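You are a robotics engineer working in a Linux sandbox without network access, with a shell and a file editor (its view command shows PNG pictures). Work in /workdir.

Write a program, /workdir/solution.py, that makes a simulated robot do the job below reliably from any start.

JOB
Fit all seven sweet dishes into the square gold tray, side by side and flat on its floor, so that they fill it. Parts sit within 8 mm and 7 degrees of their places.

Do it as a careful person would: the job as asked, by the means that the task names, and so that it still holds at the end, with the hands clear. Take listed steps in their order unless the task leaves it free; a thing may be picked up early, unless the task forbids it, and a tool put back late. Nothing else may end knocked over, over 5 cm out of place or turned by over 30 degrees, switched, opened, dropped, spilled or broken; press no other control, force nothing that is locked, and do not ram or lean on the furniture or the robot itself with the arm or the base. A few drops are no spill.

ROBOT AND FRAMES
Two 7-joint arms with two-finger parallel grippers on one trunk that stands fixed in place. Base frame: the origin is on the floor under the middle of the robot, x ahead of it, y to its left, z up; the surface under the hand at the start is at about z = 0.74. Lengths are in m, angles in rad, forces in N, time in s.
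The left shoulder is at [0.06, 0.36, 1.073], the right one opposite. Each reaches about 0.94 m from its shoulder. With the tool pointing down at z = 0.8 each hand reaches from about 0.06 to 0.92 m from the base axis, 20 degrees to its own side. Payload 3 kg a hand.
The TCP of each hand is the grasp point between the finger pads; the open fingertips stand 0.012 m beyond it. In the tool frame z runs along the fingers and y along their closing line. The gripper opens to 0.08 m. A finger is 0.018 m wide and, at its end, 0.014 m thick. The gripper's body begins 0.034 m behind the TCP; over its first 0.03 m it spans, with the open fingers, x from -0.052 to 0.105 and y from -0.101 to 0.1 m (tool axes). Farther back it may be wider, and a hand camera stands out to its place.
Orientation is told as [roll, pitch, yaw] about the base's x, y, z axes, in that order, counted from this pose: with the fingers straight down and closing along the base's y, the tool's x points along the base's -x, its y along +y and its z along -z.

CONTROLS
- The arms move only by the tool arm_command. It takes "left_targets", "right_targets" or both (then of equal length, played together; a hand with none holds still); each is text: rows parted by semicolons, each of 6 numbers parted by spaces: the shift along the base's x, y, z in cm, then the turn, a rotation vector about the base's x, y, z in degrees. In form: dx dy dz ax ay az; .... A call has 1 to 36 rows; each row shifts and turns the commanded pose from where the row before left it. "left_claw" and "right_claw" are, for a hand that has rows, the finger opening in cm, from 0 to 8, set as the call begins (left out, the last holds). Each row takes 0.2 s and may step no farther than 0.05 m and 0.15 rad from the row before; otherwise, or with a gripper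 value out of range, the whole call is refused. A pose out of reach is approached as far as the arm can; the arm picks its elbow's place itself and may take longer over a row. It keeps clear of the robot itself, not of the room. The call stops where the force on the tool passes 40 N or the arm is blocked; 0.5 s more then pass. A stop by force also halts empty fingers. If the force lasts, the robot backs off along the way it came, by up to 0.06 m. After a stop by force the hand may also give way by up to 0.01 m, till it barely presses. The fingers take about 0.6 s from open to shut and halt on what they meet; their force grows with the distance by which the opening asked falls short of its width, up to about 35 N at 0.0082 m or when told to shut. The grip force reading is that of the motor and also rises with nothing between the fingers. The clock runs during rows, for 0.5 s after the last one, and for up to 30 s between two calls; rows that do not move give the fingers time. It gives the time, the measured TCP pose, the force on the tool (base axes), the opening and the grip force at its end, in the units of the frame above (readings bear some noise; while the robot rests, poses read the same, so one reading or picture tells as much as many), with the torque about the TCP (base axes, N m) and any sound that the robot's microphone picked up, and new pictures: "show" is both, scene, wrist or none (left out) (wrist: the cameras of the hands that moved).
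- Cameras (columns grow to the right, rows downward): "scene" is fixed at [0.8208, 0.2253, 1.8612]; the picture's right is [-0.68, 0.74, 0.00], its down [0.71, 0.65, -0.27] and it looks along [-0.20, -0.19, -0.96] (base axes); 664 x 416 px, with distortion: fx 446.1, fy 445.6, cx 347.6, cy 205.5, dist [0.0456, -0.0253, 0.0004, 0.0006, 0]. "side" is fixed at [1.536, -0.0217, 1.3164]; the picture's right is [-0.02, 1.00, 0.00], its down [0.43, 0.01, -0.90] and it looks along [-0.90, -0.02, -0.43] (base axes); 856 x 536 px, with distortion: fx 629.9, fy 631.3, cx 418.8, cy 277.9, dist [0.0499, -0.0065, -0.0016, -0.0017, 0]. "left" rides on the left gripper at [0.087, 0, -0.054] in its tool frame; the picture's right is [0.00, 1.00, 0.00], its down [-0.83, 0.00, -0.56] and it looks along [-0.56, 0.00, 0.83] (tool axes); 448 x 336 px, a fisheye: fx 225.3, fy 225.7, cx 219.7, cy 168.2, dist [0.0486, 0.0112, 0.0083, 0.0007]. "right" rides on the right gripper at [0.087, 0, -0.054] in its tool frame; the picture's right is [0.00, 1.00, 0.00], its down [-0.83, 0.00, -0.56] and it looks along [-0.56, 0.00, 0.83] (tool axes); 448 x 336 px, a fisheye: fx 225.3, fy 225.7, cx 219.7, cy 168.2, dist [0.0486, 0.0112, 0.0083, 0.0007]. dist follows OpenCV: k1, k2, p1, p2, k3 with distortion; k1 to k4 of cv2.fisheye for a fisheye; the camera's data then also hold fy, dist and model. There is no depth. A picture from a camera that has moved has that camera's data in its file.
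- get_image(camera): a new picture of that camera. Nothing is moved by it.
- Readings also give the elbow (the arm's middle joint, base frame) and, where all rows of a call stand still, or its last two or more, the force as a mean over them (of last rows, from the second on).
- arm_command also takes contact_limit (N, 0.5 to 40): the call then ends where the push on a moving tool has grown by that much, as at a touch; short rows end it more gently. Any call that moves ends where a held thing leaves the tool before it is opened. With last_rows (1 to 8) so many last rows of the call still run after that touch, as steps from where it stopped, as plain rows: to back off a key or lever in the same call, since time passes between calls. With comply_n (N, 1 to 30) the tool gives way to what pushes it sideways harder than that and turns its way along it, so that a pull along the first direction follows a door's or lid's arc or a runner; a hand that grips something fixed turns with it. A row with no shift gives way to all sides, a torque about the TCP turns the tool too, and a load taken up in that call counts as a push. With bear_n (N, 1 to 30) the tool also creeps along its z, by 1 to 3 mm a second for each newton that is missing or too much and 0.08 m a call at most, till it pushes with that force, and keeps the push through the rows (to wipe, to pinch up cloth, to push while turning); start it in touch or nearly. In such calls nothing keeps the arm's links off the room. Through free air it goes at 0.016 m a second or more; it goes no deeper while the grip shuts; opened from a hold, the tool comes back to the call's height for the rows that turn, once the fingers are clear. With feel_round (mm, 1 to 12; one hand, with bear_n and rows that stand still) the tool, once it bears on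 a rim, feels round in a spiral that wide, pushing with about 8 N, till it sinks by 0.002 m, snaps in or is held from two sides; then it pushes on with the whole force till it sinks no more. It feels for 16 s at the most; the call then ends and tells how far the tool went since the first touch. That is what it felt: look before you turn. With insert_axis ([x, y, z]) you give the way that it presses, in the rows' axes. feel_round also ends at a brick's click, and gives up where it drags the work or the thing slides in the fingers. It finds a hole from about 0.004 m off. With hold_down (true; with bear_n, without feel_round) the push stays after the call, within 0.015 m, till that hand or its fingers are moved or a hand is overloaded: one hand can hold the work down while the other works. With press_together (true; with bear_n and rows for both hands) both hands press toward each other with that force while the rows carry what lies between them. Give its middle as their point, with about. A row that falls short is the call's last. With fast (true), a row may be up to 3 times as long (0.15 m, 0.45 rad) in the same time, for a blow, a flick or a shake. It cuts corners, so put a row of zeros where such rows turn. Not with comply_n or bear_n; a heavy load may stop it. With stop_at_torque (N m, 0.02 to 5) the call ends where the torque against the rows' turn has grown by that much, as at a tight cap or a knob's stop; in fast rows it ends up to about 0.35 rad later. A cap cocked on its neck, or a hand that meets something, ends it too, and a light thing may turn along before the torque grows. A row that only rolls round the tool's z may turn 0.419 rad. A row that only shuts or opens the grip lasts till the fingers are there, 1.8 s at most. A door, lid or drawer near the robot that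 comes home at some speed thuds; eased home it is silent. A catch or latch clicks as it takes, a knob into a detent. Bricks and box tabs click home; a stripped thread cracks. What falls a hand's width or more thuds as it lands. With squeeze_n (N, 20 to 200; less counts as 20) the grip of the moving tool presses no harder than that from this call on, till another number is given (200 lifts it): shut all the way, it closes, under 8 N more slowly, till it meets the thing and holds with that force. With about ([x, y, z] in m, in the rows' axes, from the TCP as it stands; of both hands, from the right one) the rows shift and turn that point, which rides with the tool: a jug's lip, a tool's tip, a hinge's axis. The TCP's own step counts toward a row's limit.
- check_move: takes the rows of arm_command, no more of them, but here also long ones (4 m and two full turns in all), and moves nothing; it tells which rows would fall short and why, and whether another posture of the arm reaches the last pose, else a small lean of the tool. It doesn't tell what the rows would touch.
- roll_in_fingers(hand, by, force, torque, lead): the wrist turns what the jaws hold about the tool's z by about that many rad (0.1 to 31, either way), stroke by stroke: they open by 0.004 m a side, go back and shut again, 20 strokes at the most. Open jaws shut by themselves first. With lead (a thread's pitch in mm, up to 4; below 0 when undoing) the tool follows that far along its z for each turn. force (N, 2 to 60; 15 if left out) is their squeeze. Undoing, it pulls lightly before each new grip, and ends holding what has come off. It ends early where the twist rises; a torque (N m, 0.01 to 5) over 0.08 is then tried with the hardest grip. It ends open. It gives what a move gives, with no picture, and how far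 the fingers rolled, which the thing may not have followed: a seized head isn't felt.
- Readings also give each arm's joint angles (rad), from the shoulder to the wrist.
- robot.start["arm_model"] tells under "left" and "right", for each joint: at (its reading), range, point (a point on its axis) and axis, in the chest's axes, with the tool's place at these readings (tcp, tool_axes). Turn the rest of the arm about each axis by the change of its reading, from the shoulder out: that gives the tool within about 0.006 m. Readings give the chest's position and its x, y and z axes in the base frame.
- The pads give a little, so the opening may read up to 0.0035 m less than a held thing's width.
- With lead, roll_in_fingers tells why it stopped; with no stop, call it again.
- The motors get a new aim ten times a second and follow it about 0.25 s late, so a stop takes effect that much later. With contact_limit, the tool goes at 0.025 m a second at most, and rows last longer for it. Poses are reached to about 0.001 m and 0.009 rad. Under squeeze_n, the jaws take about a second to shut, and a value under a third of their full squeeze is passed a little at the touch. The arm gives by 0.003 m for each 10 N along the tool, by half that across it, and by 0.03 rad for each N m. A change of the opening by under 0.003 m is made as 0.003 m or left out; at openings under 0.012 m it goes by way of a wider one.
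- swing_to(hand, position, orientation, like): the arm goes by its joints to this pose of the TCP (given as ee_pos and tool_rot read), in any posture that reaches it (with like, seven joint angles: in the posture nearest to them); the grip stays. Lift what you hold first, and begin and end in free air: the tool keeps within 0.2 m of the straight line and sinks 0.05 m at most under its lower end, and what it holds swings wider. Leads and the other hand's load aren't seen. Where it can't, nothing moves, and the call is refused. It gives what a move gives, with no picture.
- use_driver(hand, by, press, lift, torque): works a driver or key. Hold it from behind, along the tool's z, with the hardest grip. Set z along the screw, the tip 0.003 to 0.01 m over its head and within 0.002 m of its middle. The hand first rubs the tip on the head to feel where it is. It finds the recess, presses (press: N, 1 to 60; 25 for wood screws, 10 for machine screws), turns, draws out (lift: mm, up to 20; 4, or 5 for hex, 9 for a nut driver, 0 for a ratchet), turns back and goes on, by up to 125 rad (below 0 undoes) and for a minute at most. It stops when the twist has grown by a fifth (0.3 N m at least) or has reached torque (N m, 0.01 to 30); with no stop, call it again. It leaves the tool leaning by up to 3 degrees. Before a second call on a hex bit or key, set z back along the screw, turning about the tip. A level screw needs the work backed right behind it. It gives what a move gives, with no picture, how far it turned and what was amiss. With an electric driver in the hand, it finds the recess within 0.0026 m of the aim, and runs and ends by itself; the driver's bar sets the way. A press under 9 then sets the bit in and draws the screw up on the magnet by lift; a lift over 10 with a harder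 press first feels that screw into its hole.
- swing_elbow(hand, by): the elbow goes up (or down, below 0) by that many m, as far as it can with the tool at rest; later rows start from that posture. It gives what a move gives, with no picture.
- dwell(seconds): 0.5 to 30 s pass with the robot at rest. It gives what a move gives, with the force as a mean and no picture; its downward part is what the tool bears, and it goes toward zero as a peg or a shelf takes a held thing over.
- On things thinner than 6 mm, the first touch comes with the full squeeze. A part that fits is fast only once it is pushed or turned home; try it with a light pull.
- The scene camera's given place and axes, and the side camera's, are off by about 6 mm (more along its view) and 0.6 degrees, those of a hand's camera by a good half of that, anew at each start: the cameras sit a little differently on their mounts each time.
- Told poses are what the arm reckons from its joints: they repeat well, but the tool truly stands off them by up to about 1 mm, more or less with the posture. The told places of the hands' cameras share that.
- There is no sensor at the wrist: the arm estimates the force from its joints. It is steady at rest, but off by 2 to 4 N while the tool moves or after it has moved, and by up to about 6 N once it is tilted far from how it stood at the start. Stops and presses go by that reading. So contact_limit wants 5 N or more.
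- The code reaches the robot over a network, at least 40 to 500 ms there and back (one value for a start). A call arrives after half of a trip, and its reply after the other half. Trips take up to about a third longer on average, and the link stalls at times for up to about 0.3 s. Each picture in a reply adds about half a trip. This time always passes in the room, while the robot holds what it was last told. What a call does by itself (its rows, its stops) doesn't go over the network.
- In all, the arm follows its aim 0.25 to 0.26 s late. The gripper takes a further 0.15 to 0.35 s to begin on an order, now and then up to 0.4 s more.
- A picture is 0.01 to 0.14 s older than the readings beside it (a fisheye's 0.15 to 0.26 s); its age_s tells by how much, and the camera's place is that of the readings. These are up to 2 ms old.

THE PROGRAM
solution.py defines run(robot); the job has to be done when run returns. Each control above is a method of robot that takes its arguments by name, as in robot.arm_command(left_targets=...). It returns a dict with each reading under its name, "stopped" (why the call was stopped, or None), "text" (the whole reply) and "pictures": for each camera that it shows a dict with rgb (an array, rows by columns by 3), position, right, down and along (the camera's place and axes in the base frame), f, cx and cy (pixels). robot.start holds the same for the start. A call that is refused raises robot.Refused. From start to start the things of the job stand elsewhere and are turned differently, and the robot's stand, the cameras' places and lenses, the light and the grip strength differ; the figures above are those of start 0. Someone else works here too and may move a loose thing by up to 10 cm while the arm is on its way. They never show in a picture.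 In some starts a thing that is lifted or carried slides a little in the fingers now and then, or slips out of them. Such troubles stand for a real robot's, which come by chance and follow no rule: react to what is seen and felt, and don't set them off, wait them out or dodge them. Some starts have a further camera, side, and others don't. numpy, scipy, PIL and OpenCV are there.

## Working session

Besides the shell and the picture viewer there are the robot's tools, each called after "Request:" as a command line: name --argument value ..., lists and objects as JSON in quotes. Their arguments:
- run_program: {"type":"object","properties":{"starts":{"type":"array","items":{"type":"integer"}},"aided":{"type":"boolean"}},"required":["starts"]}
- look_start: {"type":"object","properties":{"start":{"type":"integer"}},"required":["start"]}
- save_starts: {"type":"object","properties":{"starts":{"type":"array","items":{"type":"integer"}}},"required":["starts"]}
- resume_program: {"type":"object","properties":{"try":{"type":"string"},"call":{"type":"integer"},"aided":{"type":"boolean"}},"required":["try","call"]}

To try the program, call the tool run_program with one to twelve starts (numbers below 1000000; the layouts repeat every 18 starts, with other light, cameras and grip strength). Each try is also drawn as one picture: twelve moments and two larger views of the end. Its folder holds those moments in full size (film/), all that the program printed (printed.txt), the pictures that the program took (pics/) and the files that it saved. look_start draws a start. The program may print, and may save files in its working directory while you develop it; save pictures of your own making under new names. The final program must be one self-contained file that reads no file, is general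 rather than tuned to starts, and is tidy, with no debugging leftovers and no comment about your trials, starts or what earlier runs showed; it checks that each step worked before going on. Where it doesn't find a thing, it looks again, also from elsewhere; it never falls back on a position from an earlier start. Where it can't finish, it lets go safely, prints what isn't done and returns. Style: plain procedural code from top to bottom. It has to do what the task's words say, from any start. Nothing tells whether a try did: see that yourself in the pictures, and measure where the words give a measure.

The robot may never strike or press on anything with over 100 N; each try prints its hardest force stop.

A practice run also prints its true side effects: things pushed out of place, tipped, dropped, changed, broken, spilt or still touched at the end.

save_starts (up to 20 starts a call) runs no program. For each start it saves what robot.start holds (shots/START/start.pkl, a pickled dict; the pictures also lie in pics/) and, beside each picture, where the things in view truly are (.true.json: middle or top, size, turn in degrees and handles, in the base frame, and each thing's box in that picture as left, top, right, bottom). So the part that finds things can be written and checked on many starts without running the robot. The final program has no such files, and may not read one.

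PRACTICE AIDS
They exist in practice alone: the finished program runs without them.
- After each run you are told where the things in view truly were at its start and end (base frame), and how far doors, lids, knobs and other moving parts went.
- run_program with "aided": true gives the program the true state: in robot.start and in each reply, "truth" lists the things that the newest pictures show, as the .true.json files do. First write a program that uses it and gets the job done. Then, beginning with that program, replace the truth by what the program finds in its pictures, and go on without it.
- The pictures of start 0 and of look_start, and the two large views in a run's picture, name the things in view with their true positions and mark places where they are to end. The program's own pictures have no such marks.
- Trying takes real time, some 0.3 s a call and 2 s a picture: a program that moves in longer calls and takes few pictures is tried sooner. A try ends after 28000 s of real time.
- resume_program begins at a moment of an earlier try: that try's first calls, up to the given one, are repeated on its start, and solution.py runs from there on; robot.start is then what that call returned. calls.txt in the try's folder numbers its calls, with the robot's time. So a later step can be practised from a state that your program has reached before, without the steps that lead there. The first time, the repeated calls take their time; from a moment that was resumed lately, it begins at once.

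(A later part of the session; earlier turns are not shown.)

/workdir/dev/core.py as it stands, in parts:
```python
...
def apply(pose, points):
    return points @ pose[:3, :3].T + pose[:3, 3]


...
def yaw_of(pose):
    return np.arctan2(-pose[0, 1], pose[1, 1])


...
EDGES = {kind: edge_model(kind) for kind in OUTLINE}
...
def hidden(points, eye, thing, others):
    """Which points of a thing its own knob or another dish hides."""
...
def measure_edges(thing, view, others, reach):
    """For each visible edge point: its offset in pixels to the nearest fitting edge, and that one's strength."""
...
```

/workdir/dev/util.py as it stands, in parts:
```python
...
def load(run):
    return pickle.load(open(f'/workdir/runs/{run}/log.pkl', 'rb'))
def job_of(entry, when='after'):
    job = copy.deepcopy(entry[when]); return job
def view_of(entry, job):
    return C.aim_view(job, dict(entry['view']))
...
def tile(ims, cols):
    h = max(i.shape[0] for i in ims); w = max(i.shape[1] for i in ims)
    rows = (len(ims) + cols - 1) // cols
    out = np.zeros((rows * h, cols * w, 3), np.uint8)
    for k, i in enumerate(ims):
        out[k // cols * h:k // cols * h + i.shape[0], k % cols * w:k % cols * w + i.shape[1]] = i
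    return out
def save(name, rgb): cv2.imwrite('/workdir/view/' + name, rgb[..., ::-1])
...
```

View /workdir/view/obst.png

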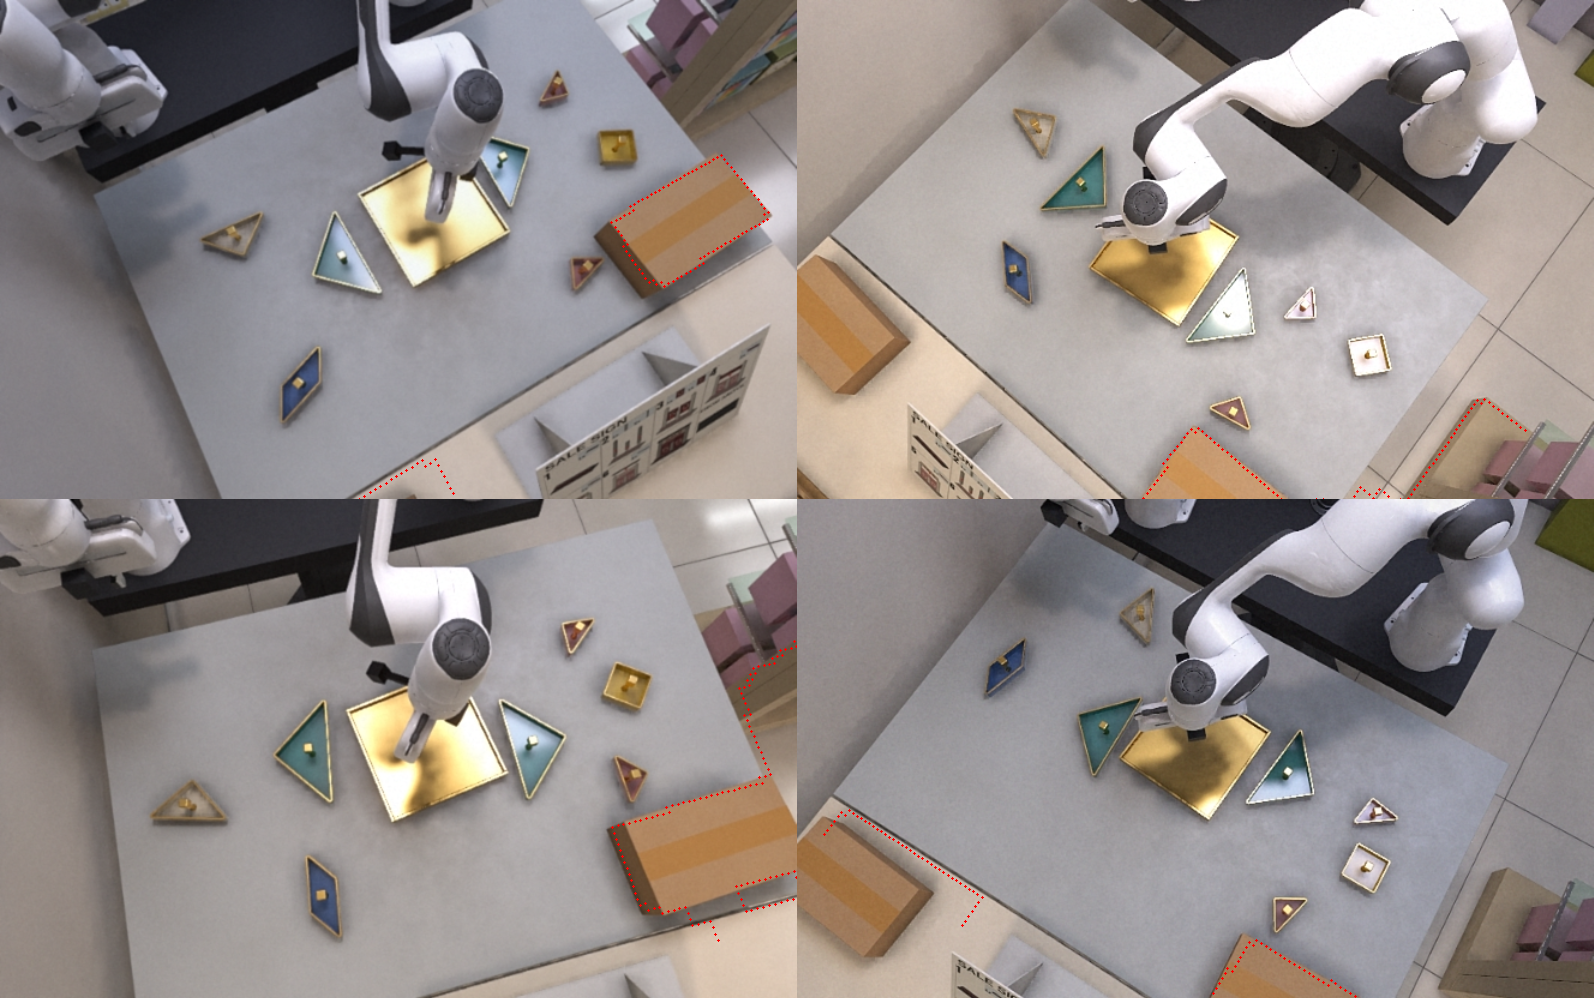

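```bash
cd /workdir && grep -n "blocked" runs/008_start*/printed.txt | cut -c1-330 | head -12; sed -n 118,175p runs/008_start3/printed.txt | cut -c1-220
```

```text
runs/008_start12/printed.txt:227:  move right t 545.5 FAILED err [ 16.4  34.7 -10.3] 2.05 deg at [0.3664, -0.2953, 1.0397] F [0.5, 0.2, 0.5] w 0.0319 ['stopped in row 9 (right hand): the arm was blocked; the commanded pose is now the measured one']
runs/008_start12/printed.txt:308:  move right t 969.3 FAILED err [ 9.8 21.4 -7.3] 1.14 deg at [0.3598, -0.3086, 1.0427] F [-0.9, 0.1, -0.6] w 0.0319 ['stopped in row 9 (right hand): the arm was blocked; the commanded pose is now the measured one']
runs/008_start3/printed.txt:254:  move right t 902.8 FAILED err [17.1 34.6 -9.9] 2.16 deg at [0.3671, -0.2954, 1.0401] F [-0.3, -0.1, -1.3] w 0.0318 ['stopped in row 9 (right hand): the arm was blocked; the commanded pose is now the measured one']
runs/008_start3/printed.txt:256:  move right t 908.8 FAILED err [17.  33.3 -9.5] 2.14 deg at [0.367, -0.2967, 1.0405] F [0.5, 1.2, -1.5] w 0.0318 ['stopped in row 2 (right hand): the arm was blocked; the commanded pose is now the measured one']
runs/008_start3/printed.txt:260:  move right t 944.7 FAILED err [ 30.6  61.7 -15.6] 6.88 deg at [0.3806, -0.2683, 1.0344] F [1.1, 0.3, -1.2] w 0.0318 ['stopped in row 8 (right hand): the arm was blocked (forearm on something outside); the commanded pose is now the measured one']
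runs/008_start3/printed.txt:262:  move right t 950.4 FAILED err [ 22.3  44.  -12.4] 5.34 deg at [0.3723, -0.286, 1.0376] F [0.0, 0.8, -1.1] w 0.0318 ['stopped in row 2 (right hand): the arm was blocked; the commanded pose is now the measured one']
runs/008_start3/printed.txt:264:  move right t 954.5 FAILED err [ 6.6 10.9 -3.1] 1.34 deg at [0.3566, -0.3191, 1.0469] F [-0.5, 0.2, -1.0] w 0.0318 ['stopped in row 3 (right hand): the arm was blocked; the commanded pose is now the measured one']
runs/008_start3/printed.txt:268:  move right t 959.0 FAILED err [ 4.1  9.3 -3.7] 1.33 deg at [0.3541, -0.3207, 1.0463] F [1.4, 0.5, 0.5] w 0.0318 ['stopped in row 2 (right hand): the arm was blocked; the commanded pose is now the measured one']
runs/008_start3/printed.txt:270:  move right t 964.6 FAILED err [ 3.2  7.1 -3.5] 1.23 deg at [0.3532, -0.3229, 1.0465] F [0.5, -0.3, -1.6] w 0.0318 ['stopped in row 2 (right hand): the arm was blocked; the commanded pose is now the measured one']
runs/008_start3/printed.txt:277:  move right t 1016.7 FAILED err [16.6 35.  -9.6] 1.92 deg at [0.3666, -0.295, 1.0404] F [1.0, 1.1, -0.9] w 0.0318 ['stopped in row 9 (right hand): the arm was blocked; the commanded pose is now the measured one']
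runs/008_start3/printed.txt:279:  move right t 1022.6 FAILED err [13.7 32.9 -9.6] 2.05 deg at [0.3637, -0.2971, 1.0404] F [-0.3, 0.1, -1.0] w 0.0318 ['stopped in row 2 (right hand): the arm was blocked (forearm on something outside); the commanded pose is now the measured one']
runs/008_start3/printed.txt:281:  move right t 1027.0 FAILED err [ 1.9  4.5 -1.2] 0.35 deg at [0.3519, -0.3255, 1.0488] F [0.6, 1.6, -1.0] w 0.0318 ['stopped in row 3 (right hand): the arm was blocked; the commanded pose is now the measured one']
    grip small 1.00 n 72 starts 1 d [-0.2  0.3  0.8] [-0.   0.1 -0.2] 
  move left t 256.0 ok err [-0.  -0.4  0.3] 0.19 deg at [0.5353, 0.0124, 0.8277] F [-0.1, -1.4, -0.4] w 0.0158 
  look 45 look_while_lowering left t 256.0
    grip small 0.98 n 72 starts 1 d [-0.5  0.1  0.1] [-0.  -0.1 -0.1] 
    confirm square True 0.69 n 122 d [-0.  -0.3  0. ] -0.1
  move left t 262.0 ok err [0.1 0.2 0.2] 0.28 deg at [0.5354, 0.0133, 0.7954] F [-1.1, -0.9, -2.8] w 0.0158 
  look 46 set_in_tray left t 262.0
    grip small 1.00 n 71 starts 1 d [-0.1  0.2  0.3] [-0.1 -0.2  0.1] 
stands 0.0s True [-0.6 -0.1]
  look 47 let_go left t 264.8
    confirm small True 1.00 n 90 d [-0.5  0.9 -0. ] 0.0
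bring 0.8s === small seated True lost False (0.5357 0.0135 0.7485 yaw -3.9 tilt 0.0)
choose_grasp 0.1s small goals 1 {'cost': 0.37, 'hand': 'left', 'quarter': 2.0, 'pitch': 0.0, 'roll': 0.0}
  look 48 pick left t 270.9
    confirm small True 0.98 n 101 d [-0.4  0.2 -0. ] -0.0
  move left t 274.2 ok err [ 0.6 -0.1  0.1] 0.32 deg at [0.7426, 0.3857, 0.7869] F [-0.5, -0.7, -0.5] w 0.0318 
  look 49 look_while_lowering left t 279.8
    grip small 0.98 n 57 starts 1 d [-0.1  0.2 -0.9] [-0.1  0.3  0.2] 
    confirm tray True 1.00 n 81 d [-0.2 -2.2  0. ] 0.2
    confirm large True 1.00 n 207 d [ 0.1  2.4 -0. ] 0.2
    confirm large True 1.00 n 207 d [-0.4  2.2 -0. ] -0.3
    confirm slanted True 1.00 n 53 d [-0.8  1.4 -0. ] -0.4
    confirm small None 0.56 n 64 d [0. 0. 0.] -0.0
  move left t 284.4 ok err [ 0.1 -0.   0.3] 0.27 deg at [0.6353, 0.0966, 0.826] F [1.9, -1.3, -1.0] w 0.0157 
  look 50 look_while_lowering left t 284.4
    grip small 0.98 n 46 starts 1 d [0.1 0.  0.4] [ 0.  -0.6  0.1] 
    confirm tray True 1.00 n 67 d [-0.  -1.1  0. ] 0.0
    confirm small True 1.00 n 36 d [-1.5  1.7 -0. ] -0.1
  move left t 290.3 ok err [-0.3 -0.4  1.2] 0.35 deg at [0.6346, 0.0957, 0.7949] F [-0.7, -1.6, 2.0] w 0.0157 
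  look 51 set_in_tray left t 290.3
    grip small 1.00 n 47 starts 1 d [0.5 0.1 0. ] [-0.  -0.4  0.1] 
stands 0.0s True [0.3 1.4]
  look 52 let_go left t 293.0
    confirm small True 1.00 n 71 d [-0.1 -0.1 -0. ] 0.2
    confirm medium True 0.95 n 66 d [-0.1  1.1 -0. ] 0.3
    confirm small True 0.68 n 57 d [ 0.7  0.1 -0. ] 0.0
bring 0.7s === small seated True lost False (0.6349 0.0963 0.7485 yaw 86.4 tilt 0.0)
  look 53 views_of left t 296.0
  look 54 views_of left t 298.9
  look 55 views_of left t 301.8
    confirm tray True 0.94 n 523 d [ 0.2  2.3 -0. ] 0.0
    confirm large True 1.00 n 524 d [ 0.2 -2.1  0. ] -0.2
    confirm large True 0.99 n 475 d [ 0.4 -2.  -0. ] 0.1
    confirm slanted True 0.95 n 339 d [ 0.9 -1.1  0. ] -0.0
    confirm square True 0.95 n 419 d [ 0.5 -1.2  0. ] -0.2
    confirm small True 0.85 n 266 d [ 0.1 -2.   0. ] -0.0
The small dish is not seen flat in its slot.
inspect 0.8s False
  look 56 views_of left t 306.5
  look 57 views_of left t 309.8
search 0.9s small False (0.5356 0.0141 0.7485 yaw -4.1 tilt 0.0) sup 0.00
  look 58 views_of left t 314.8
  look 59 views_of left t 318.1
  look 60 views_of left t 321.4
search 20.0s small False (0.5356 0.0141 0.7485 yaw -4.1 tilt 0.0) sup 0.09
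  look 69 views_of left t 368.0
  look 70 views_of left t 371.3
  look 71 views_of left t 374.6
```

```bash
cd /workdir && sed -n 1,14p runs/008_start12/printed.txt | cut -c1-220; sed -n 55,85p runs/008_start12/printed.txt | cut -c1-220; head -5 runs/008_start3/calls.txt | cut -c1-400; ls runs/008_start3
```

```text
  look 14 survey scene t 61.0
survey 8.2s True table 0.7396 mounts {'left': [-2.25, -0.21, -0.55, -0.18, 0.12, -0.24], 'right': [0.98, -4.98, -3.31, 0.0, -0.09, -0.17]} obstacles 188
   tray (0.6402 0.0465 0.7396 yaw 6.3 tilt 0.0) like 0.99 sup 0.00
   medium (0.6017 -0.3655 0.7398 yaw 73.3 tilt 0.0) like 0.91 sup 0.98
   large (0.6574 0.2387 0.7397 yaw 1.8 tilt 0.0) like 0.91 sup 0.98
   large (0.6409 -0.1908 0.7393 yaw -1.8 tilt 0.0) like 0.86 sup 0.99
   slanted (0.8747 -0.1677 0.7396 yaw 48.3 tilt 0.0) like 0.90 sup 0.94
   square (0.5381 0.5202 0.7392 yaw 48.7 tilt 0.0) like 1.00 sup 0.75
   small (0.5442 0.3533 0.7394 yaw -3.2 tilt 0.0) like 0.80 sup 0.93
   small (0.8074 0.3740 0.7396 yaw 101.5 tilt 0.0) like 0.73 sup 0.98
choose_slots 3.6s 
choose_grasp 0.1s large goals 1 {'cost': 0.54, 'hand': 'left', 'quarter': 0.0, 'pitch': 0.0, 'roll': 0.0}
  look 15 pick left t 76.3
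    confirm large True 1.00 n 233 d [0.2 0.4 0. ] -0.1
  move right t 170.5 ok err [-0.1  0.2 -0.3] 0.21 deg at [0.7212, -0.0169, 0.8258] F [-0.7, 0.5, -1.5] w 0.0158 
  look 27 look_while_lowering right t 170.5
    grip medium 1.00 n 116 starts 1 d [-0.1  0.1  0.3] [-0.1 -0.2  0. ] 
    confirm tray True 0.60 n 148 d [0.4 1.  0. ] -0.0
  move right t 177.1 ok err [-0.2 -0.2  0.3] 0.02 deg at [0.7216, -0.0164, 0.7944] F [-1.0, 0.9, -1.1] w 0.0158 
  look 28 set_in_tray right t 177.1
    grip medium 1.00 n 116 starts 1 d [-0.2 -0.2  0.4] [ 0.  0. -0.] 
stands 0.0s True [-0.4 -0.3]
  look 29 let_go right t 180.5
    confirm medium True 1.00 n 148 d [ 1.1 -0.6 -0. ] 0.2
    confirm tray True 0.96 n 148 d [-1.4 -1.1  0. ] -0.2
    confirm large True 0.61 n 90 d [ 0.7 -0.4 -0. ] -0.4
    confirm large False 0.37 n 67 d [0. 0. 0.] -0.0
    confirm medium True 0.99 n 148 d [ 1.5  1.3 -0. ] 0.1
The large dish is no longer seen in its place in the tray.
bring 0.9s === medium seated True lost False (0.7223 -0.0169 0.7476 yaw -128.7 tilt 0.0)
  look 30 views_of left t 190.9
  look 31 views_of left t 194.6
search 1.0s large False (0.5632 0.0426 0.7476 yaw -83.5 tilt 0.0) sup 0.00
  look 32 views_of left t 200.2
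  look 33 views_of left t 204.1
  look 34 views_of left t 208.0
search 1.0s large True (0.5656 0.0405 0.7476 yaw -83.6 tilt 0.0) sup 0.96
choose_grasp 0.0s slanted goals 1 {'cost': 5.03, 'hand': 'right', 'quarter': 0.0, 'pitch': -0.33, 'roll': 0.0}
  look 35 pick right t 219.1
    confirm slanted True 1.00 n 164 d [-0.3  1.  -0. ] 0.1
  move right t 223.1 ok err [-0.1 -0.1 -0. ] 0.23 deg at [0.8743, -0.1669, 0.7856] F [-2.1, 0.3, 0.2] w 0.0319 
  look 36 look_while_lowering right t 229.1
    grip slanted 1.00 n 100 starts 1 d [-0.3  0.2  0.3] [-0.1  0.   0.1] 
    confirm tray None 0.52 n 32 d [0. 0. 0.] 0.0
    confirm large True 1.00 n 114 d [ 2. -0.  0.] 0.3
1 1.2 s arm_command
2 2.4 s arm_command
3 4.2 s arm_command
4 6.3 s arm_command
5 6.4 s get_image
calls.txt
film
film.png
log.pkl
pics
printed.txt
solution.py
```

```bash
cd /workdir && cat > dev/t_track.py <<'E'
from util import *
import sys
for run in sys.argv[1:]:
    L=load(run); print(run)
    for i,e in enumerate(L[:60]):
        if e['who'] in('sweep','circle_tray','survey') or not e['truth']: continue
        T=e['truth']; T=T['things'] if isinstance(T,dict) else T
        tr=[t for t in T if 'tray' in t['name']]
        p=e['after']['tray']['pose']
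        print(i,e['who'],e['view']['camera'],'est',np.round(p[:2,3]*1000,1),'%.1f'%np.degrees(C.yaw_of(p)), 'true',(tr[0]['centre'],tr[0]['yaw']) if tr else None)
E
cd dev && python3 t_track.py 008_start3 008_start12
```

```text
008_start3
15 pick left est [539.3  50.2] 86.1 true ([0.539, 0.05, 0.751], 176.0)
16 views_of right est [539.3  50.2] 86.1 true ([0.539, 0.05, 0.751], 176.0)
17 views_of right est [539.3  50.2] 86.1 true ([0.539, 0.05, 0.751], 176.0)
18 pick right est [539.3  50.2] 86.1 true ([0.539, 0.05, 0.751], 176.0)
19 look_while_lowering right est [539.   49.9] 86.1 true ([0.539, 0.05, 0.751], 176.0)
20 look_while_lowering right est [539.   49.8] 86.1 true ([0.539, 0.05, 0.751], 176.0)
21 set_in_tray right est [539.   49.8] 86.1 true ([0.539, 0.05, 0.751], 176.0)
22 let_go right est [538.8  49.8] 86.1 true ([0.539, 0.05, 0.751], 176.0)
23 pick left est [538.8  49.8] 86.1 true ([0.539, 0.05, 0.751], 176.0)
24 look_while_lowering left est [538.6  50.4] 85.9 true ([0.539, 0.05, 0.751], 176.0)
25 look_while_lowering left est [538.6  50.4] 85.9 true ([0.539, 0.05, 0.751], 176.0)
26 set_in_tray left est [538.6  50.4] 85.9 true ([0.539, 0.05, 0.751], 176.0)
27 let_go left est [539.  50.] 86.0 true ([0.539, 0.05, 0.751], 176.0)
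28 pick right est [539.  50.] 86.0 true ([0.539, 0.05, 0.751], 176.0)
29 look_while_lowering right est [539.   51.3] 86.1 true ([0.539, 0.05, 0.751], 176.0)
30 look_while_lowering right est [539.1  52.5] 86.2 true ([0.539, 0.05, 0.751], 176.0)
31 set_in_tray right est [539.1  52.5] 86.2 true ([0.539, 0.05, 0.751], 176.0)
32 let_go right est [539.2  51.6] 86.0 true ([0.539, 0.05, 0.751], 176.0)
33 pick right est [539.2  51.6] 86.0 true ([0.539, 0.05, 0.751], 176.0)
34 look_while_lowering right est [539.1  49.7] 86.1 true ([0.539, 0.05, 0.751], 176.0)
35 look_while_lowering right est [539.1  49.7] 86.2 true ([0.539, 0.05, 0.751], 176.0)
36 set_in_tray right est [539.1  49.7] 86.2 true ([0.539, 0.05, 0.751], 176.0)
37 let_go right est [539.   49.6] 86.1 true ([0.539, 0.05, 0.751], 176.0)
38 pick left est [539.   49.6] 86.1 true ([0.539, 0.05, 0.751], 176.0)
39 look_while_lowering left est [539.9  50.5] 85.8 true ([0.539, 0.05, 0.751], 176.0)
40 look_while_lowering left est [539.3  50.3] 86.0 true ([0.539, 0.05, 0.751], 176.0)
41 set_in_tray left est [539.3  50.3] 86.0 true ([0.539, 0.05, 0.751], 176.0)
42 let_go left est [539.4  50.5] 86.1 true ([0.539, 0.05, 0.751], 176.0)
43 pick left est [539.4  50.5] 86.1 true ([0.539, 0.05, 0.751], 176.0)
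44 look_while_lowering left est [539.2  50.4] 86.1 true ([0.539, 0.05, 0.751], 176.0)
45 look_while_lowering left est [539.4  50.4] 86.0 true ([0.539, 0.05, 0.751], 176.0)
46 set_in_tray left est [539.4  50.4] 86.0 true ([0.539, 0.05, 0.751], 176.0)
47 let_go left est [539.4  50.4] 86.0 true ([0.539, 0.05, 0.751], 176.0)
48 pick left est [539.4  50.4] 86.0 true ([0.539, 0.05, 0.751], 176.0)
49 look_while_lowering left est [539.2  48.2] 86.1 true ([0.539, 0.05, 0.751], 176.0)
50 look_while_lowering left est [539.2  47.1] 86.2 true ([0.539, 0.05, 0.751], 176.0)
51 set_in_tray left est [539.2  47.1] 86.2 true ([0.539, 0.05, 0.751], 176.0)
52 let_go left est [538.9  48. ] 86.1 true ([0.539, 0.05, 0.751], 176.0)
53 views_of left est [538.9  48. ] 86.1 true ([0.539, 0.05, 0.751], 176.0)
54 views_of left est [538.9  48. ] 86.1 true ([0.539, 0.05, 0.751], 176.0)
55 views_of left est [539.   50.3] 86.1 true ([0.539, 0.05, 0.751], 176.0)
56 views_of left est [539.   50.3] 86.1 true ([0.539, 0.05, 0.751], 176.0)
57 views_of left est [539.   50.3] 86.1 true ([0.539, 0.05, 0.751], 176.0)
58 views_of left est [539.   50.3] 86.1 true ([0.539, 0.05, 0.751], 176.0)
59 views_of left est [539.   50.3] 86.1 true ([0.539, 0.05, 0.751], 176.0)
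008_start12
15 pick left est [640.2  46.5] 6.3 true ([0.639, 0.047, 0.751], -174.0)
16 look_while_lowering left est [640.2  45.8] 6.0 true ([0.639, 0.047, 0.751], -174.0)
17 look_while_lowering left est [640.2  45.8] 6.0 true ([0.639, 0.047, 0.751], -174.0)
18 set_in_tray left est [640.2  45.8] 6.0 true ([0.639, 0.047, 0.751], -174.0)
19 let_go left est [640.2  45.8] 6.0 true ([0.639, 0.047, 0.751], -174.0)
20 pick right est [640.2  45.8] 6.0 true ([0.639, 0.047, 0.751], -174.0)
21 look_while_lowering right est [640.2  45.9] 5.8 true ([0.639, 0.047, 0.751], -174.0)
22 look_while_lowering right est [640.3  46.5] 6.3 true ([0.639, 0.047, 0.751], -174.0)
23 set_in_tray right est [640.3  46.5] 6.3 true ([0.639, 0.047, 0.751], -174.0)
24 let_go right est [640.3  46.9] 6.3 true ([0.639, 0.047, 0.751], -174.0)
25 pick right est [640.3  46.9] 6.3 true ([0.639, 0.047, 0.751], -174.0)
26 look_while_lowering right est [638.5  48.5] 6.6 true ([0.639, 0.047, 0.751], -174.0)
27 look_while_lowering right est [638.9  49.4] 6.6 true ([0.639, 0.047, 0.751], -174.0)
28 set_in_tray right est [638.9  49.4] 6.6 true ([0.639, 0.047, 0.751], -174.0)
29 let_go right est [637.5  48.3] 6.4 true ([0.639, 0.047, 0.751], -174.0)
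30 views_of left est [637.5  48.3] 6.4 true ([0.639, 0.047, 0.751], -174.0)
31 views_of left est [637.5  48.3] 6.4 true ([0.639, 0.047, 0.751], -174.0)
32 views_of left est [637.5  48.3] 6.4 true ([0.639, 0.047, 0.751], -174.0)
33 views_of left est [637.5  48.3] 6.4 true ([0.639, 0.047, 0.751], -174.0)
34 views_of left est [637.5  48.3] 6.4 true ([0.639, 0.047, 0.751], -174.0)
35 pick right est [637.5  48.3] 6.4 true ([0.639, 0.047, 0.751], -174.0)
36 look_while_lowering right est [637.5  48.3] 6.4 true ([0.639, 0.047, 0.751], -174.0)
37 look_while_lowering right est [637.5  48.3] 6.4 true ([0.639, 0.047, 0.751], -174.0)
38 set_in_tray right est [637.5  48.3] 6.4 true ([0.639, 0.047, 0.751], -174.0)
39 let_go right est [637.7  46.5] 6.2 true ([0.639, 0.047, 0.751], -174.0)
40 pick left est [637.7  46.5] 6.2 true ([0.639, 0.047, 0.751], -174.0)
41 look_while_lowering left est [639.6  47. ] 5.9 true ([0.639, 0.047, 0.751], -174.0)
42 look_while_lowering left est [640.2  46.7] 6.1 true ([0.639, 0.047, 0.751], -174.0)
43 set_in_tray left est [640.2  46.7] 6.1 true ([0.639, 0.047, 0.751], -174.0)
44 let_go left est [639.8  46.5] 6.3 true ([0.639, 0.047, 0.751], -174.0)
45 pick left est [639.8  46.5] 6.3 true ([0.639, 0.047, 0.751], -174.0)
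46 look_while_lowering left est [640.3  46.6] 6.2 true ([0.639, 0.047, 0.751], -174.0)
47 look_while_lowering left est [640.4  46.6] 6.2 true ([0.639, 0.047, 0.751], -174.0)
48 set_in_tray left est [640.4  46.6] 6.2 true ([0.639, 0.047, 0.751], -174.0)
49 let_go left est [640.3  46.6] 6.3 true ([0.639, 0.047, 0.751], -174.0)
50 pick left est [640.3  46.6] 6.3 true ([0.639, 0.047, 0.751], -174.0)
51 views_of left est [640.3  46.6] 6.3 true ([0.639, 0.047, 0.751], -174.0)
52 views_of left est [640.3  46.6] 6.3 true ([0.639, 0.047, 0.751], -174.0)
53 pick left est [640.3  46.6] 6.3 true ([0.639, 0.047, 0.751], -174.0)
54 views_of left est [640.3  46.6] 6.3 true ([0.639, 0.047, 0.751], -174.0)
55 views_of left est [640.3  46.6] 6.3 true ([0.639, 0.047, 0.751], -174.0)
56 pick left est [640.3  46.6] 6.3 true ([0.639, 0.047, 0.751], -174.0)
57 views_of left est [640.3  46.6] 6.3 true ([0.639, 0.047, 0.751], -174.0)
58 views_of left est [640.3  46.6] 6.3 true ([0.639, 0.047, 0.751], -174.0)
59 pick left est [640.3  46.6] 6.3 true ([0.639, 0.047, 0.751], -174.0)
```

```bash
cd /workdir && cat > dev/t_ov.py <<'E'
from util import *
import sys
ims=[]
for run,ks in (('008_start3',(29,30,49,50)),('008_start12',(26,27))):
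    L=load(run)
    tray0=job_of(L[15])['tray']
    for k in ks:
        job=job_of(L[k],'before'); v=view_of(L[k],job)
        job2=job_of(L[k],'after')
        tray={**tray0}
        others=[d for d in job2['dishes'] if not d['lost']]
        im=cv2.resize(np.clip(v['rgb']*1.2,0,255).astype(np.uint8),None,fx=2,fy=2,interpolation=cv2.INTER_CUBIC)
        e=C.measure_edges(tray,v,others,4)
        for p,a,o,s in zip(e['pixel'],e['across'],e['offset'],e['strength']):
            q=(p+a*o+.5)*2-.5; p=(p+.5)*2-.5
            col=(255,0,0) if s<0.015 else ((0,255,0) if abs(o)<1.3 else (255,0,255))
            cv2.line(im,tuple(np.round(p).astype(int)),tuple(np.round(q).astype(int)),col,1); cv2.circle(im,tuple(np.round(q).astype(int)),1,col,-1)
        ims.append(im[:560])
save('ov.png',tile(ims,2))
E
cd dev && python3 t_ov.py
```

```text
(no output)
```

View /workdir/view/ov.png

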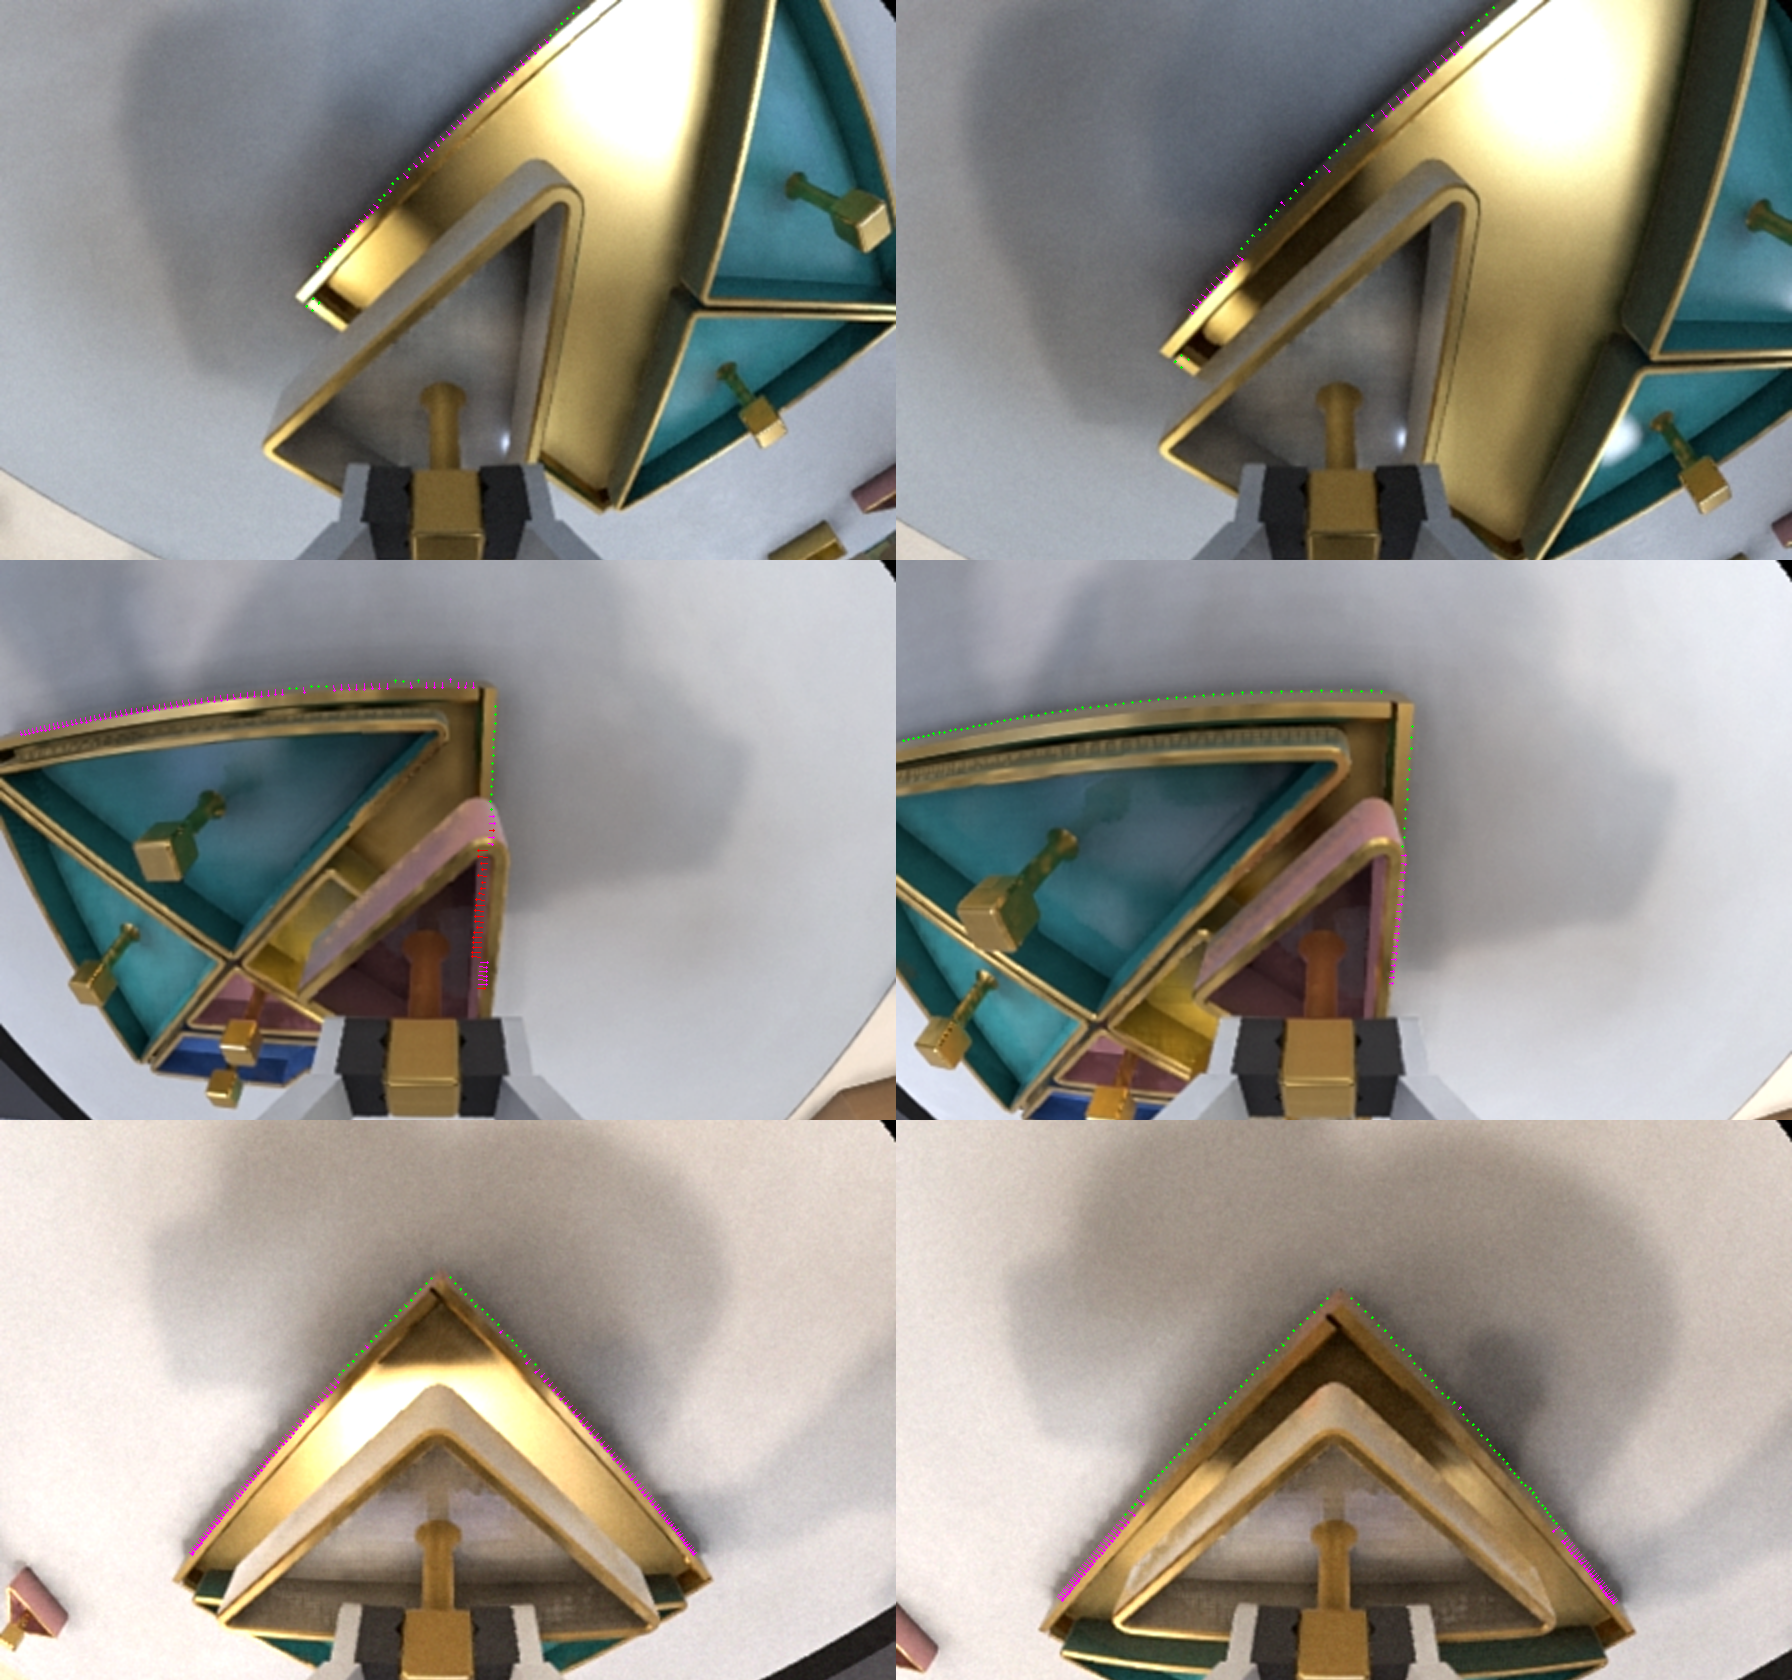

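```bash
cd /workdir && cat > dev/t_tray.py <<'E'
from util import *
import sys
rows=[]
orig=C.visible_edges
def make(role,gain):
    def ve(thing,view,others):
        edges,pose,eye=C.EDGES['tray'],thing['pose'],view['pose'][:3,3]
        points,fall,r=C.apply(pose,edges['point']),edges['fall']@pose[:3,:3].T,edges['role']
        rays=eye-points; rise=np.maximum(rays[:,2],1e-6); facing=(rays*fall).sum(1)/rise
        use=(np.abs(facing)<1.5)&(np.linalg.norm(rays,axis=1)/rise<3)&(r==role)&~C.hidden(points,eye,thing,others)
        return points[use],fall[use],np.tile(gain,(use.sum(),1)),facing[use]
    return ve
data={}
for run in ('008_start2','008_start3','008_start12','008_start17'):
    L=load(run); tray0=job_of(L[15])['tray']
    for k,e in enumerate(L[:58]):
        if e['who'] not in('look_while_lowering','let_go','set_in_tray','views_of','circle_tray'): continue
        job=job_of(L[max(k,15)],'after'); v=view_of(e,job)
        others=[d for d in job['dishes'] if not d['lost']] if k>=15 else job_of(L[15],'before')['dishes']
        for name,role,gain in (('base',C.BASE,(1.,0,0,0)),('outer-y',C.OUTER,(1.,0,0,0)),('outer-b',C.OUTER,(0,1.,0,0)),('inner-b',C.INNER,(0,1.,0,0))):
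            C.visible_edges=make(role,gain)
            m=C.measure_edges(tray0,v,others,4)
            if m is None: continue
            mm=m['offset']/np.linalg.norm(m['gradient'][:,:2],axis=1)*1000
            data.setdefault(name,[]).append(np.c_[m['side'],mm,m['strength']])
for name,d in data.items():
    d=np.vstack(d); print(name)
    for lo,hi in zip([-1.5,-1,-.5,-.25,-.1,-.03,.03,.08,.15,.25,.35,.5,.75,1],[-1,-.5,-.25,-.1,-.03,.03,.08,.15,.25,.35,.5,.75,1,1.5]):
        s=d[(d[:,0]>lo)&(d[:,0]<=hi)]
        g=s[s[:,2]>0.03]
        if len(g)>10: print('  %5.2f %5.2f n %5d strong %.2f  offs pct'%(lo,hi,len(s),len(g)/len(s)),np.round(np.percentile(g[:,1],[5,25,50,75,95]),2),'str %.2f'%np.median(g[:,2]))
E
cd dev && python3 t_tray.py
```

```text
base
  -1.50 -1.00 n  1905 strong 0.63  offs pct [-3.5  -0.86  0.9   3.1   5.53] str 0.05
  -1.00 -0.50 n  4741 strong 0.58  offs pct [-3.78 -1.52 -0.41  0.67  6.47] str 0.06
  -0.50 -0.25 n  2239 strong 0.75  offs pct [-3.69 -0.73  1.21  1.9   3.17] str 0.06
  -0.25 -0.10 n  2156 strong 0.71  offs pct [-3.99 -2.31  0.23  3.49  4.71] str 0.11
  -0.10 -0.03 n    74 strong 1.00  offs pct [-1.49  3.11  3.28  3.38  3.53] str 0.16
  -0.03  0.03 n   202 strong 1.00  offs pct [-0.43 -0.23 -0.09  0.44  0.7 ] str 0.17
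   0.03  0.08 n   148 strong 1.00  offs pct [-1.45 -1.11 -0.28  0.1   0.35] str 0.15
   0.08  0.15 n  2020 strong 0.99  offs pct [-2.56 -1.97 -1.35 -0.67  0.27] str 0.12
   0.15  0.25 n   904 strong 0.98  offs pct [-3.38 -0.66 -0.1   0.31  0.85] str 0.07
   0.25  0.35 n   666 strong 1.00  offs pct [-0.74 -0.29  0.02  0.42  0.88] str 0.09
   0.35  0.50 n   518 strong 1.00  offs pct [-0.82 -0.54 -0.18  0.28  0.68] str 0.12
   0.50  0.75 n   148 strong 1.00  offs pct [-0.74 -0.58 -0.44 -0.31 -0.19] str 0.13
   0.75  1.00 n   452 strong 1.00  offs pct [-1.78 -1.53 -1.28 -0.74 -0.23] str 0.13
outer-y
  -1.50 -1.00 n  1710 strong 0.93  offs pct [-1.38 -0.48  0.03  0.53  1.69] str 0.13
  -1.00 -0.50 n  4908 strong 0.98  offs pct [-0.62 -0.15  0.08  0.33  0.77] str 0.15
  -0.50 -0.25 n  4674 strong 0.91  offs pct [-0.58 -0.17  0.01  0.19  0.66] str 0.15
  -0.25 -0.10 n  1796 strong 0.92  offs pct [-3.71 -0.29 -0.06  0.17  0.67] str 0.15
  -0.10 -0.03 n    74 strong 0.99  offs pct [-3.88  0.28  0.44  0.53  0.7 ] str 0.16
  -0.03  0.03 n   196 strong 1.00  offs pct [-0.79 -0.54 -0.42 -0.09  0.15] str 0.17
   0.03  0.08 n    74 strong 1.00  offs pct [0.3  0.46 0.56 0.73 0.86] str 0.19
   0.08  0.15 n  1891 strong 0.99  offs pct [-0.55 -0.17  0.11  0.4   0.79] str 0.12
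   0.15  0.25 n   874 strong 0.99  offs pct [-1.22 -0.83 -0.41 -0.09  0.69] str 0.09
   0.25  0.35 n   519 strong 0.82  offs pct [-1.08 -0.35 -0.06  0.36  0.92] str 0.07
   0.35  0.50 n   444 strong 0.64  offs pct [-0.89 -0.07  0.31  0.74  1.19] str 0.09
   0.50  0.75 n   516 strong 0.45  offs pct [-0.69 -0.2   0.39  0.67  1.12] str 0.05
outer-b
  -1.50 -1.00 n  1710 strong 0.57  offs pct [-3.65 -1.73  0.36  1.98  3.55] str 0.06
  -1.00 -0.50 n  4908 strong 0.84  offs pct [-2.15 -0.35  0.1   0.46  1.6 ] str 0.10
  -0.50 -0.25 n  4674 strong 0.85  offs pct [-2.3  -0.28  0.04  0.3   0.73] str 0.11
  -0.25 -0.10 n  1796 strong 0.94  offs pct [-0.71 -0.2   0.    0.25  0.53] str 0.16
  -0.10 -0.03 n    74 strong 0.99  offs pct [0.04 0.26 0.47 0.64 1.14] str 0.13
  -0.03  0.03 n   196 strong 0.99  offs pct [-0.89 -0.48 -0.19  0.04  1.99] str 0.16
   0.03  0.08 n    74 strong 1.00  offs pct [-0.15  0.25  0.36  0.49  0.93] str 0.23
   0.08  0.15 n  1891 strong 0.93  offs pct [-0.98 -0.23  0.1   0.4   1.5 ] str 0.12
   0.15  0.25 n   874 strong 0.82  offs pct [-1.03 -0.6  -0.23  0.32  1.75] str 0.10
   0.25  0.35 n   519 strong 0.71  offs pct [-0.98 -0.22  0.07  0.64  1.02] str 0.14
   0.35  0.50 n   444 strong 0.69  offs pct [-1.03 -0.16  0.33  0.72  1.26] str 0.14
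   0.50  0.75 n   516 strong 0.60  offs pct [-0.54 -0.03  0.39  0.71  2.71] str 0.08
   0.75  1.00 n   181 strong 0.19  offs pct [5.54 6.48 7.89 8.39 8.56] str 0.03
   1.00  1.50 n   209 strong 0.30  offs pct [7.42 8.3  8.51 8.69 8.81] str 0.04
inner-b
  -1.50 -1.00 n   205 strong 1.00  offs pct [-3.91 -3.36 -0.52 -0.36  0.09] str 0.23
  -1.00 -0.50 n   697 strong 0.92  offs pct [-4.   -0.91 -0.15  0.12  0.52] str 0.25
  -0.50 -0.25 n  1242 strong 0.93  offs pct [-0.65 -0.16  0.18  0.62  1.08] str 0.24
  -0.25 -0.10 n  2496 strong 0.98  offs pct [-0.61 -0.13  0.15  0.56  1.37] str 0.19
  -0.10 -0.03 n   338 strong 0.97  offs pct [-2.21 -0.2   0.04  0.34  0.95] str 0.25
   0.03  0.08 n    74 strong 1.00  offs pct [-0.96 -0.8  -0.67 -0.45 -0.15] str 0.23
   0.08  0.15 n   358 strong 0.92  offs pct [-0.44 -0.1   0.09  0.32  0.49] str 0.19
   0.15  0.25 n  1581 strong 0.98  offs pct [-0.27  0.02  0.3   0.52  1.04] str 0.21
   0.25  0.35 n  1620 strong 0.99  offs pct [-0.45 -0.15  0.05  0.24  2.77] str 0.24
   0.35  0.50 n  1099 strong 0.99  offs pct [-0.24 -0.03  0.07  0.22  3.23] str 0.23
   0.50  0.75 n  2359 strong 0.99  offs pct [-0.5  -0.03  0.16  0.45  3.83] str 0.22
   0.75  1.00 n  2012 strong 0.96  offs pct [-0.74 -0.16  0.05  0.31  1.08] str 0.17
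   1.00  1.50 n  1608 strong 0.95  offs pct [-4.46 -3.57 -0.65  0.17  6.52] str 0.16
```

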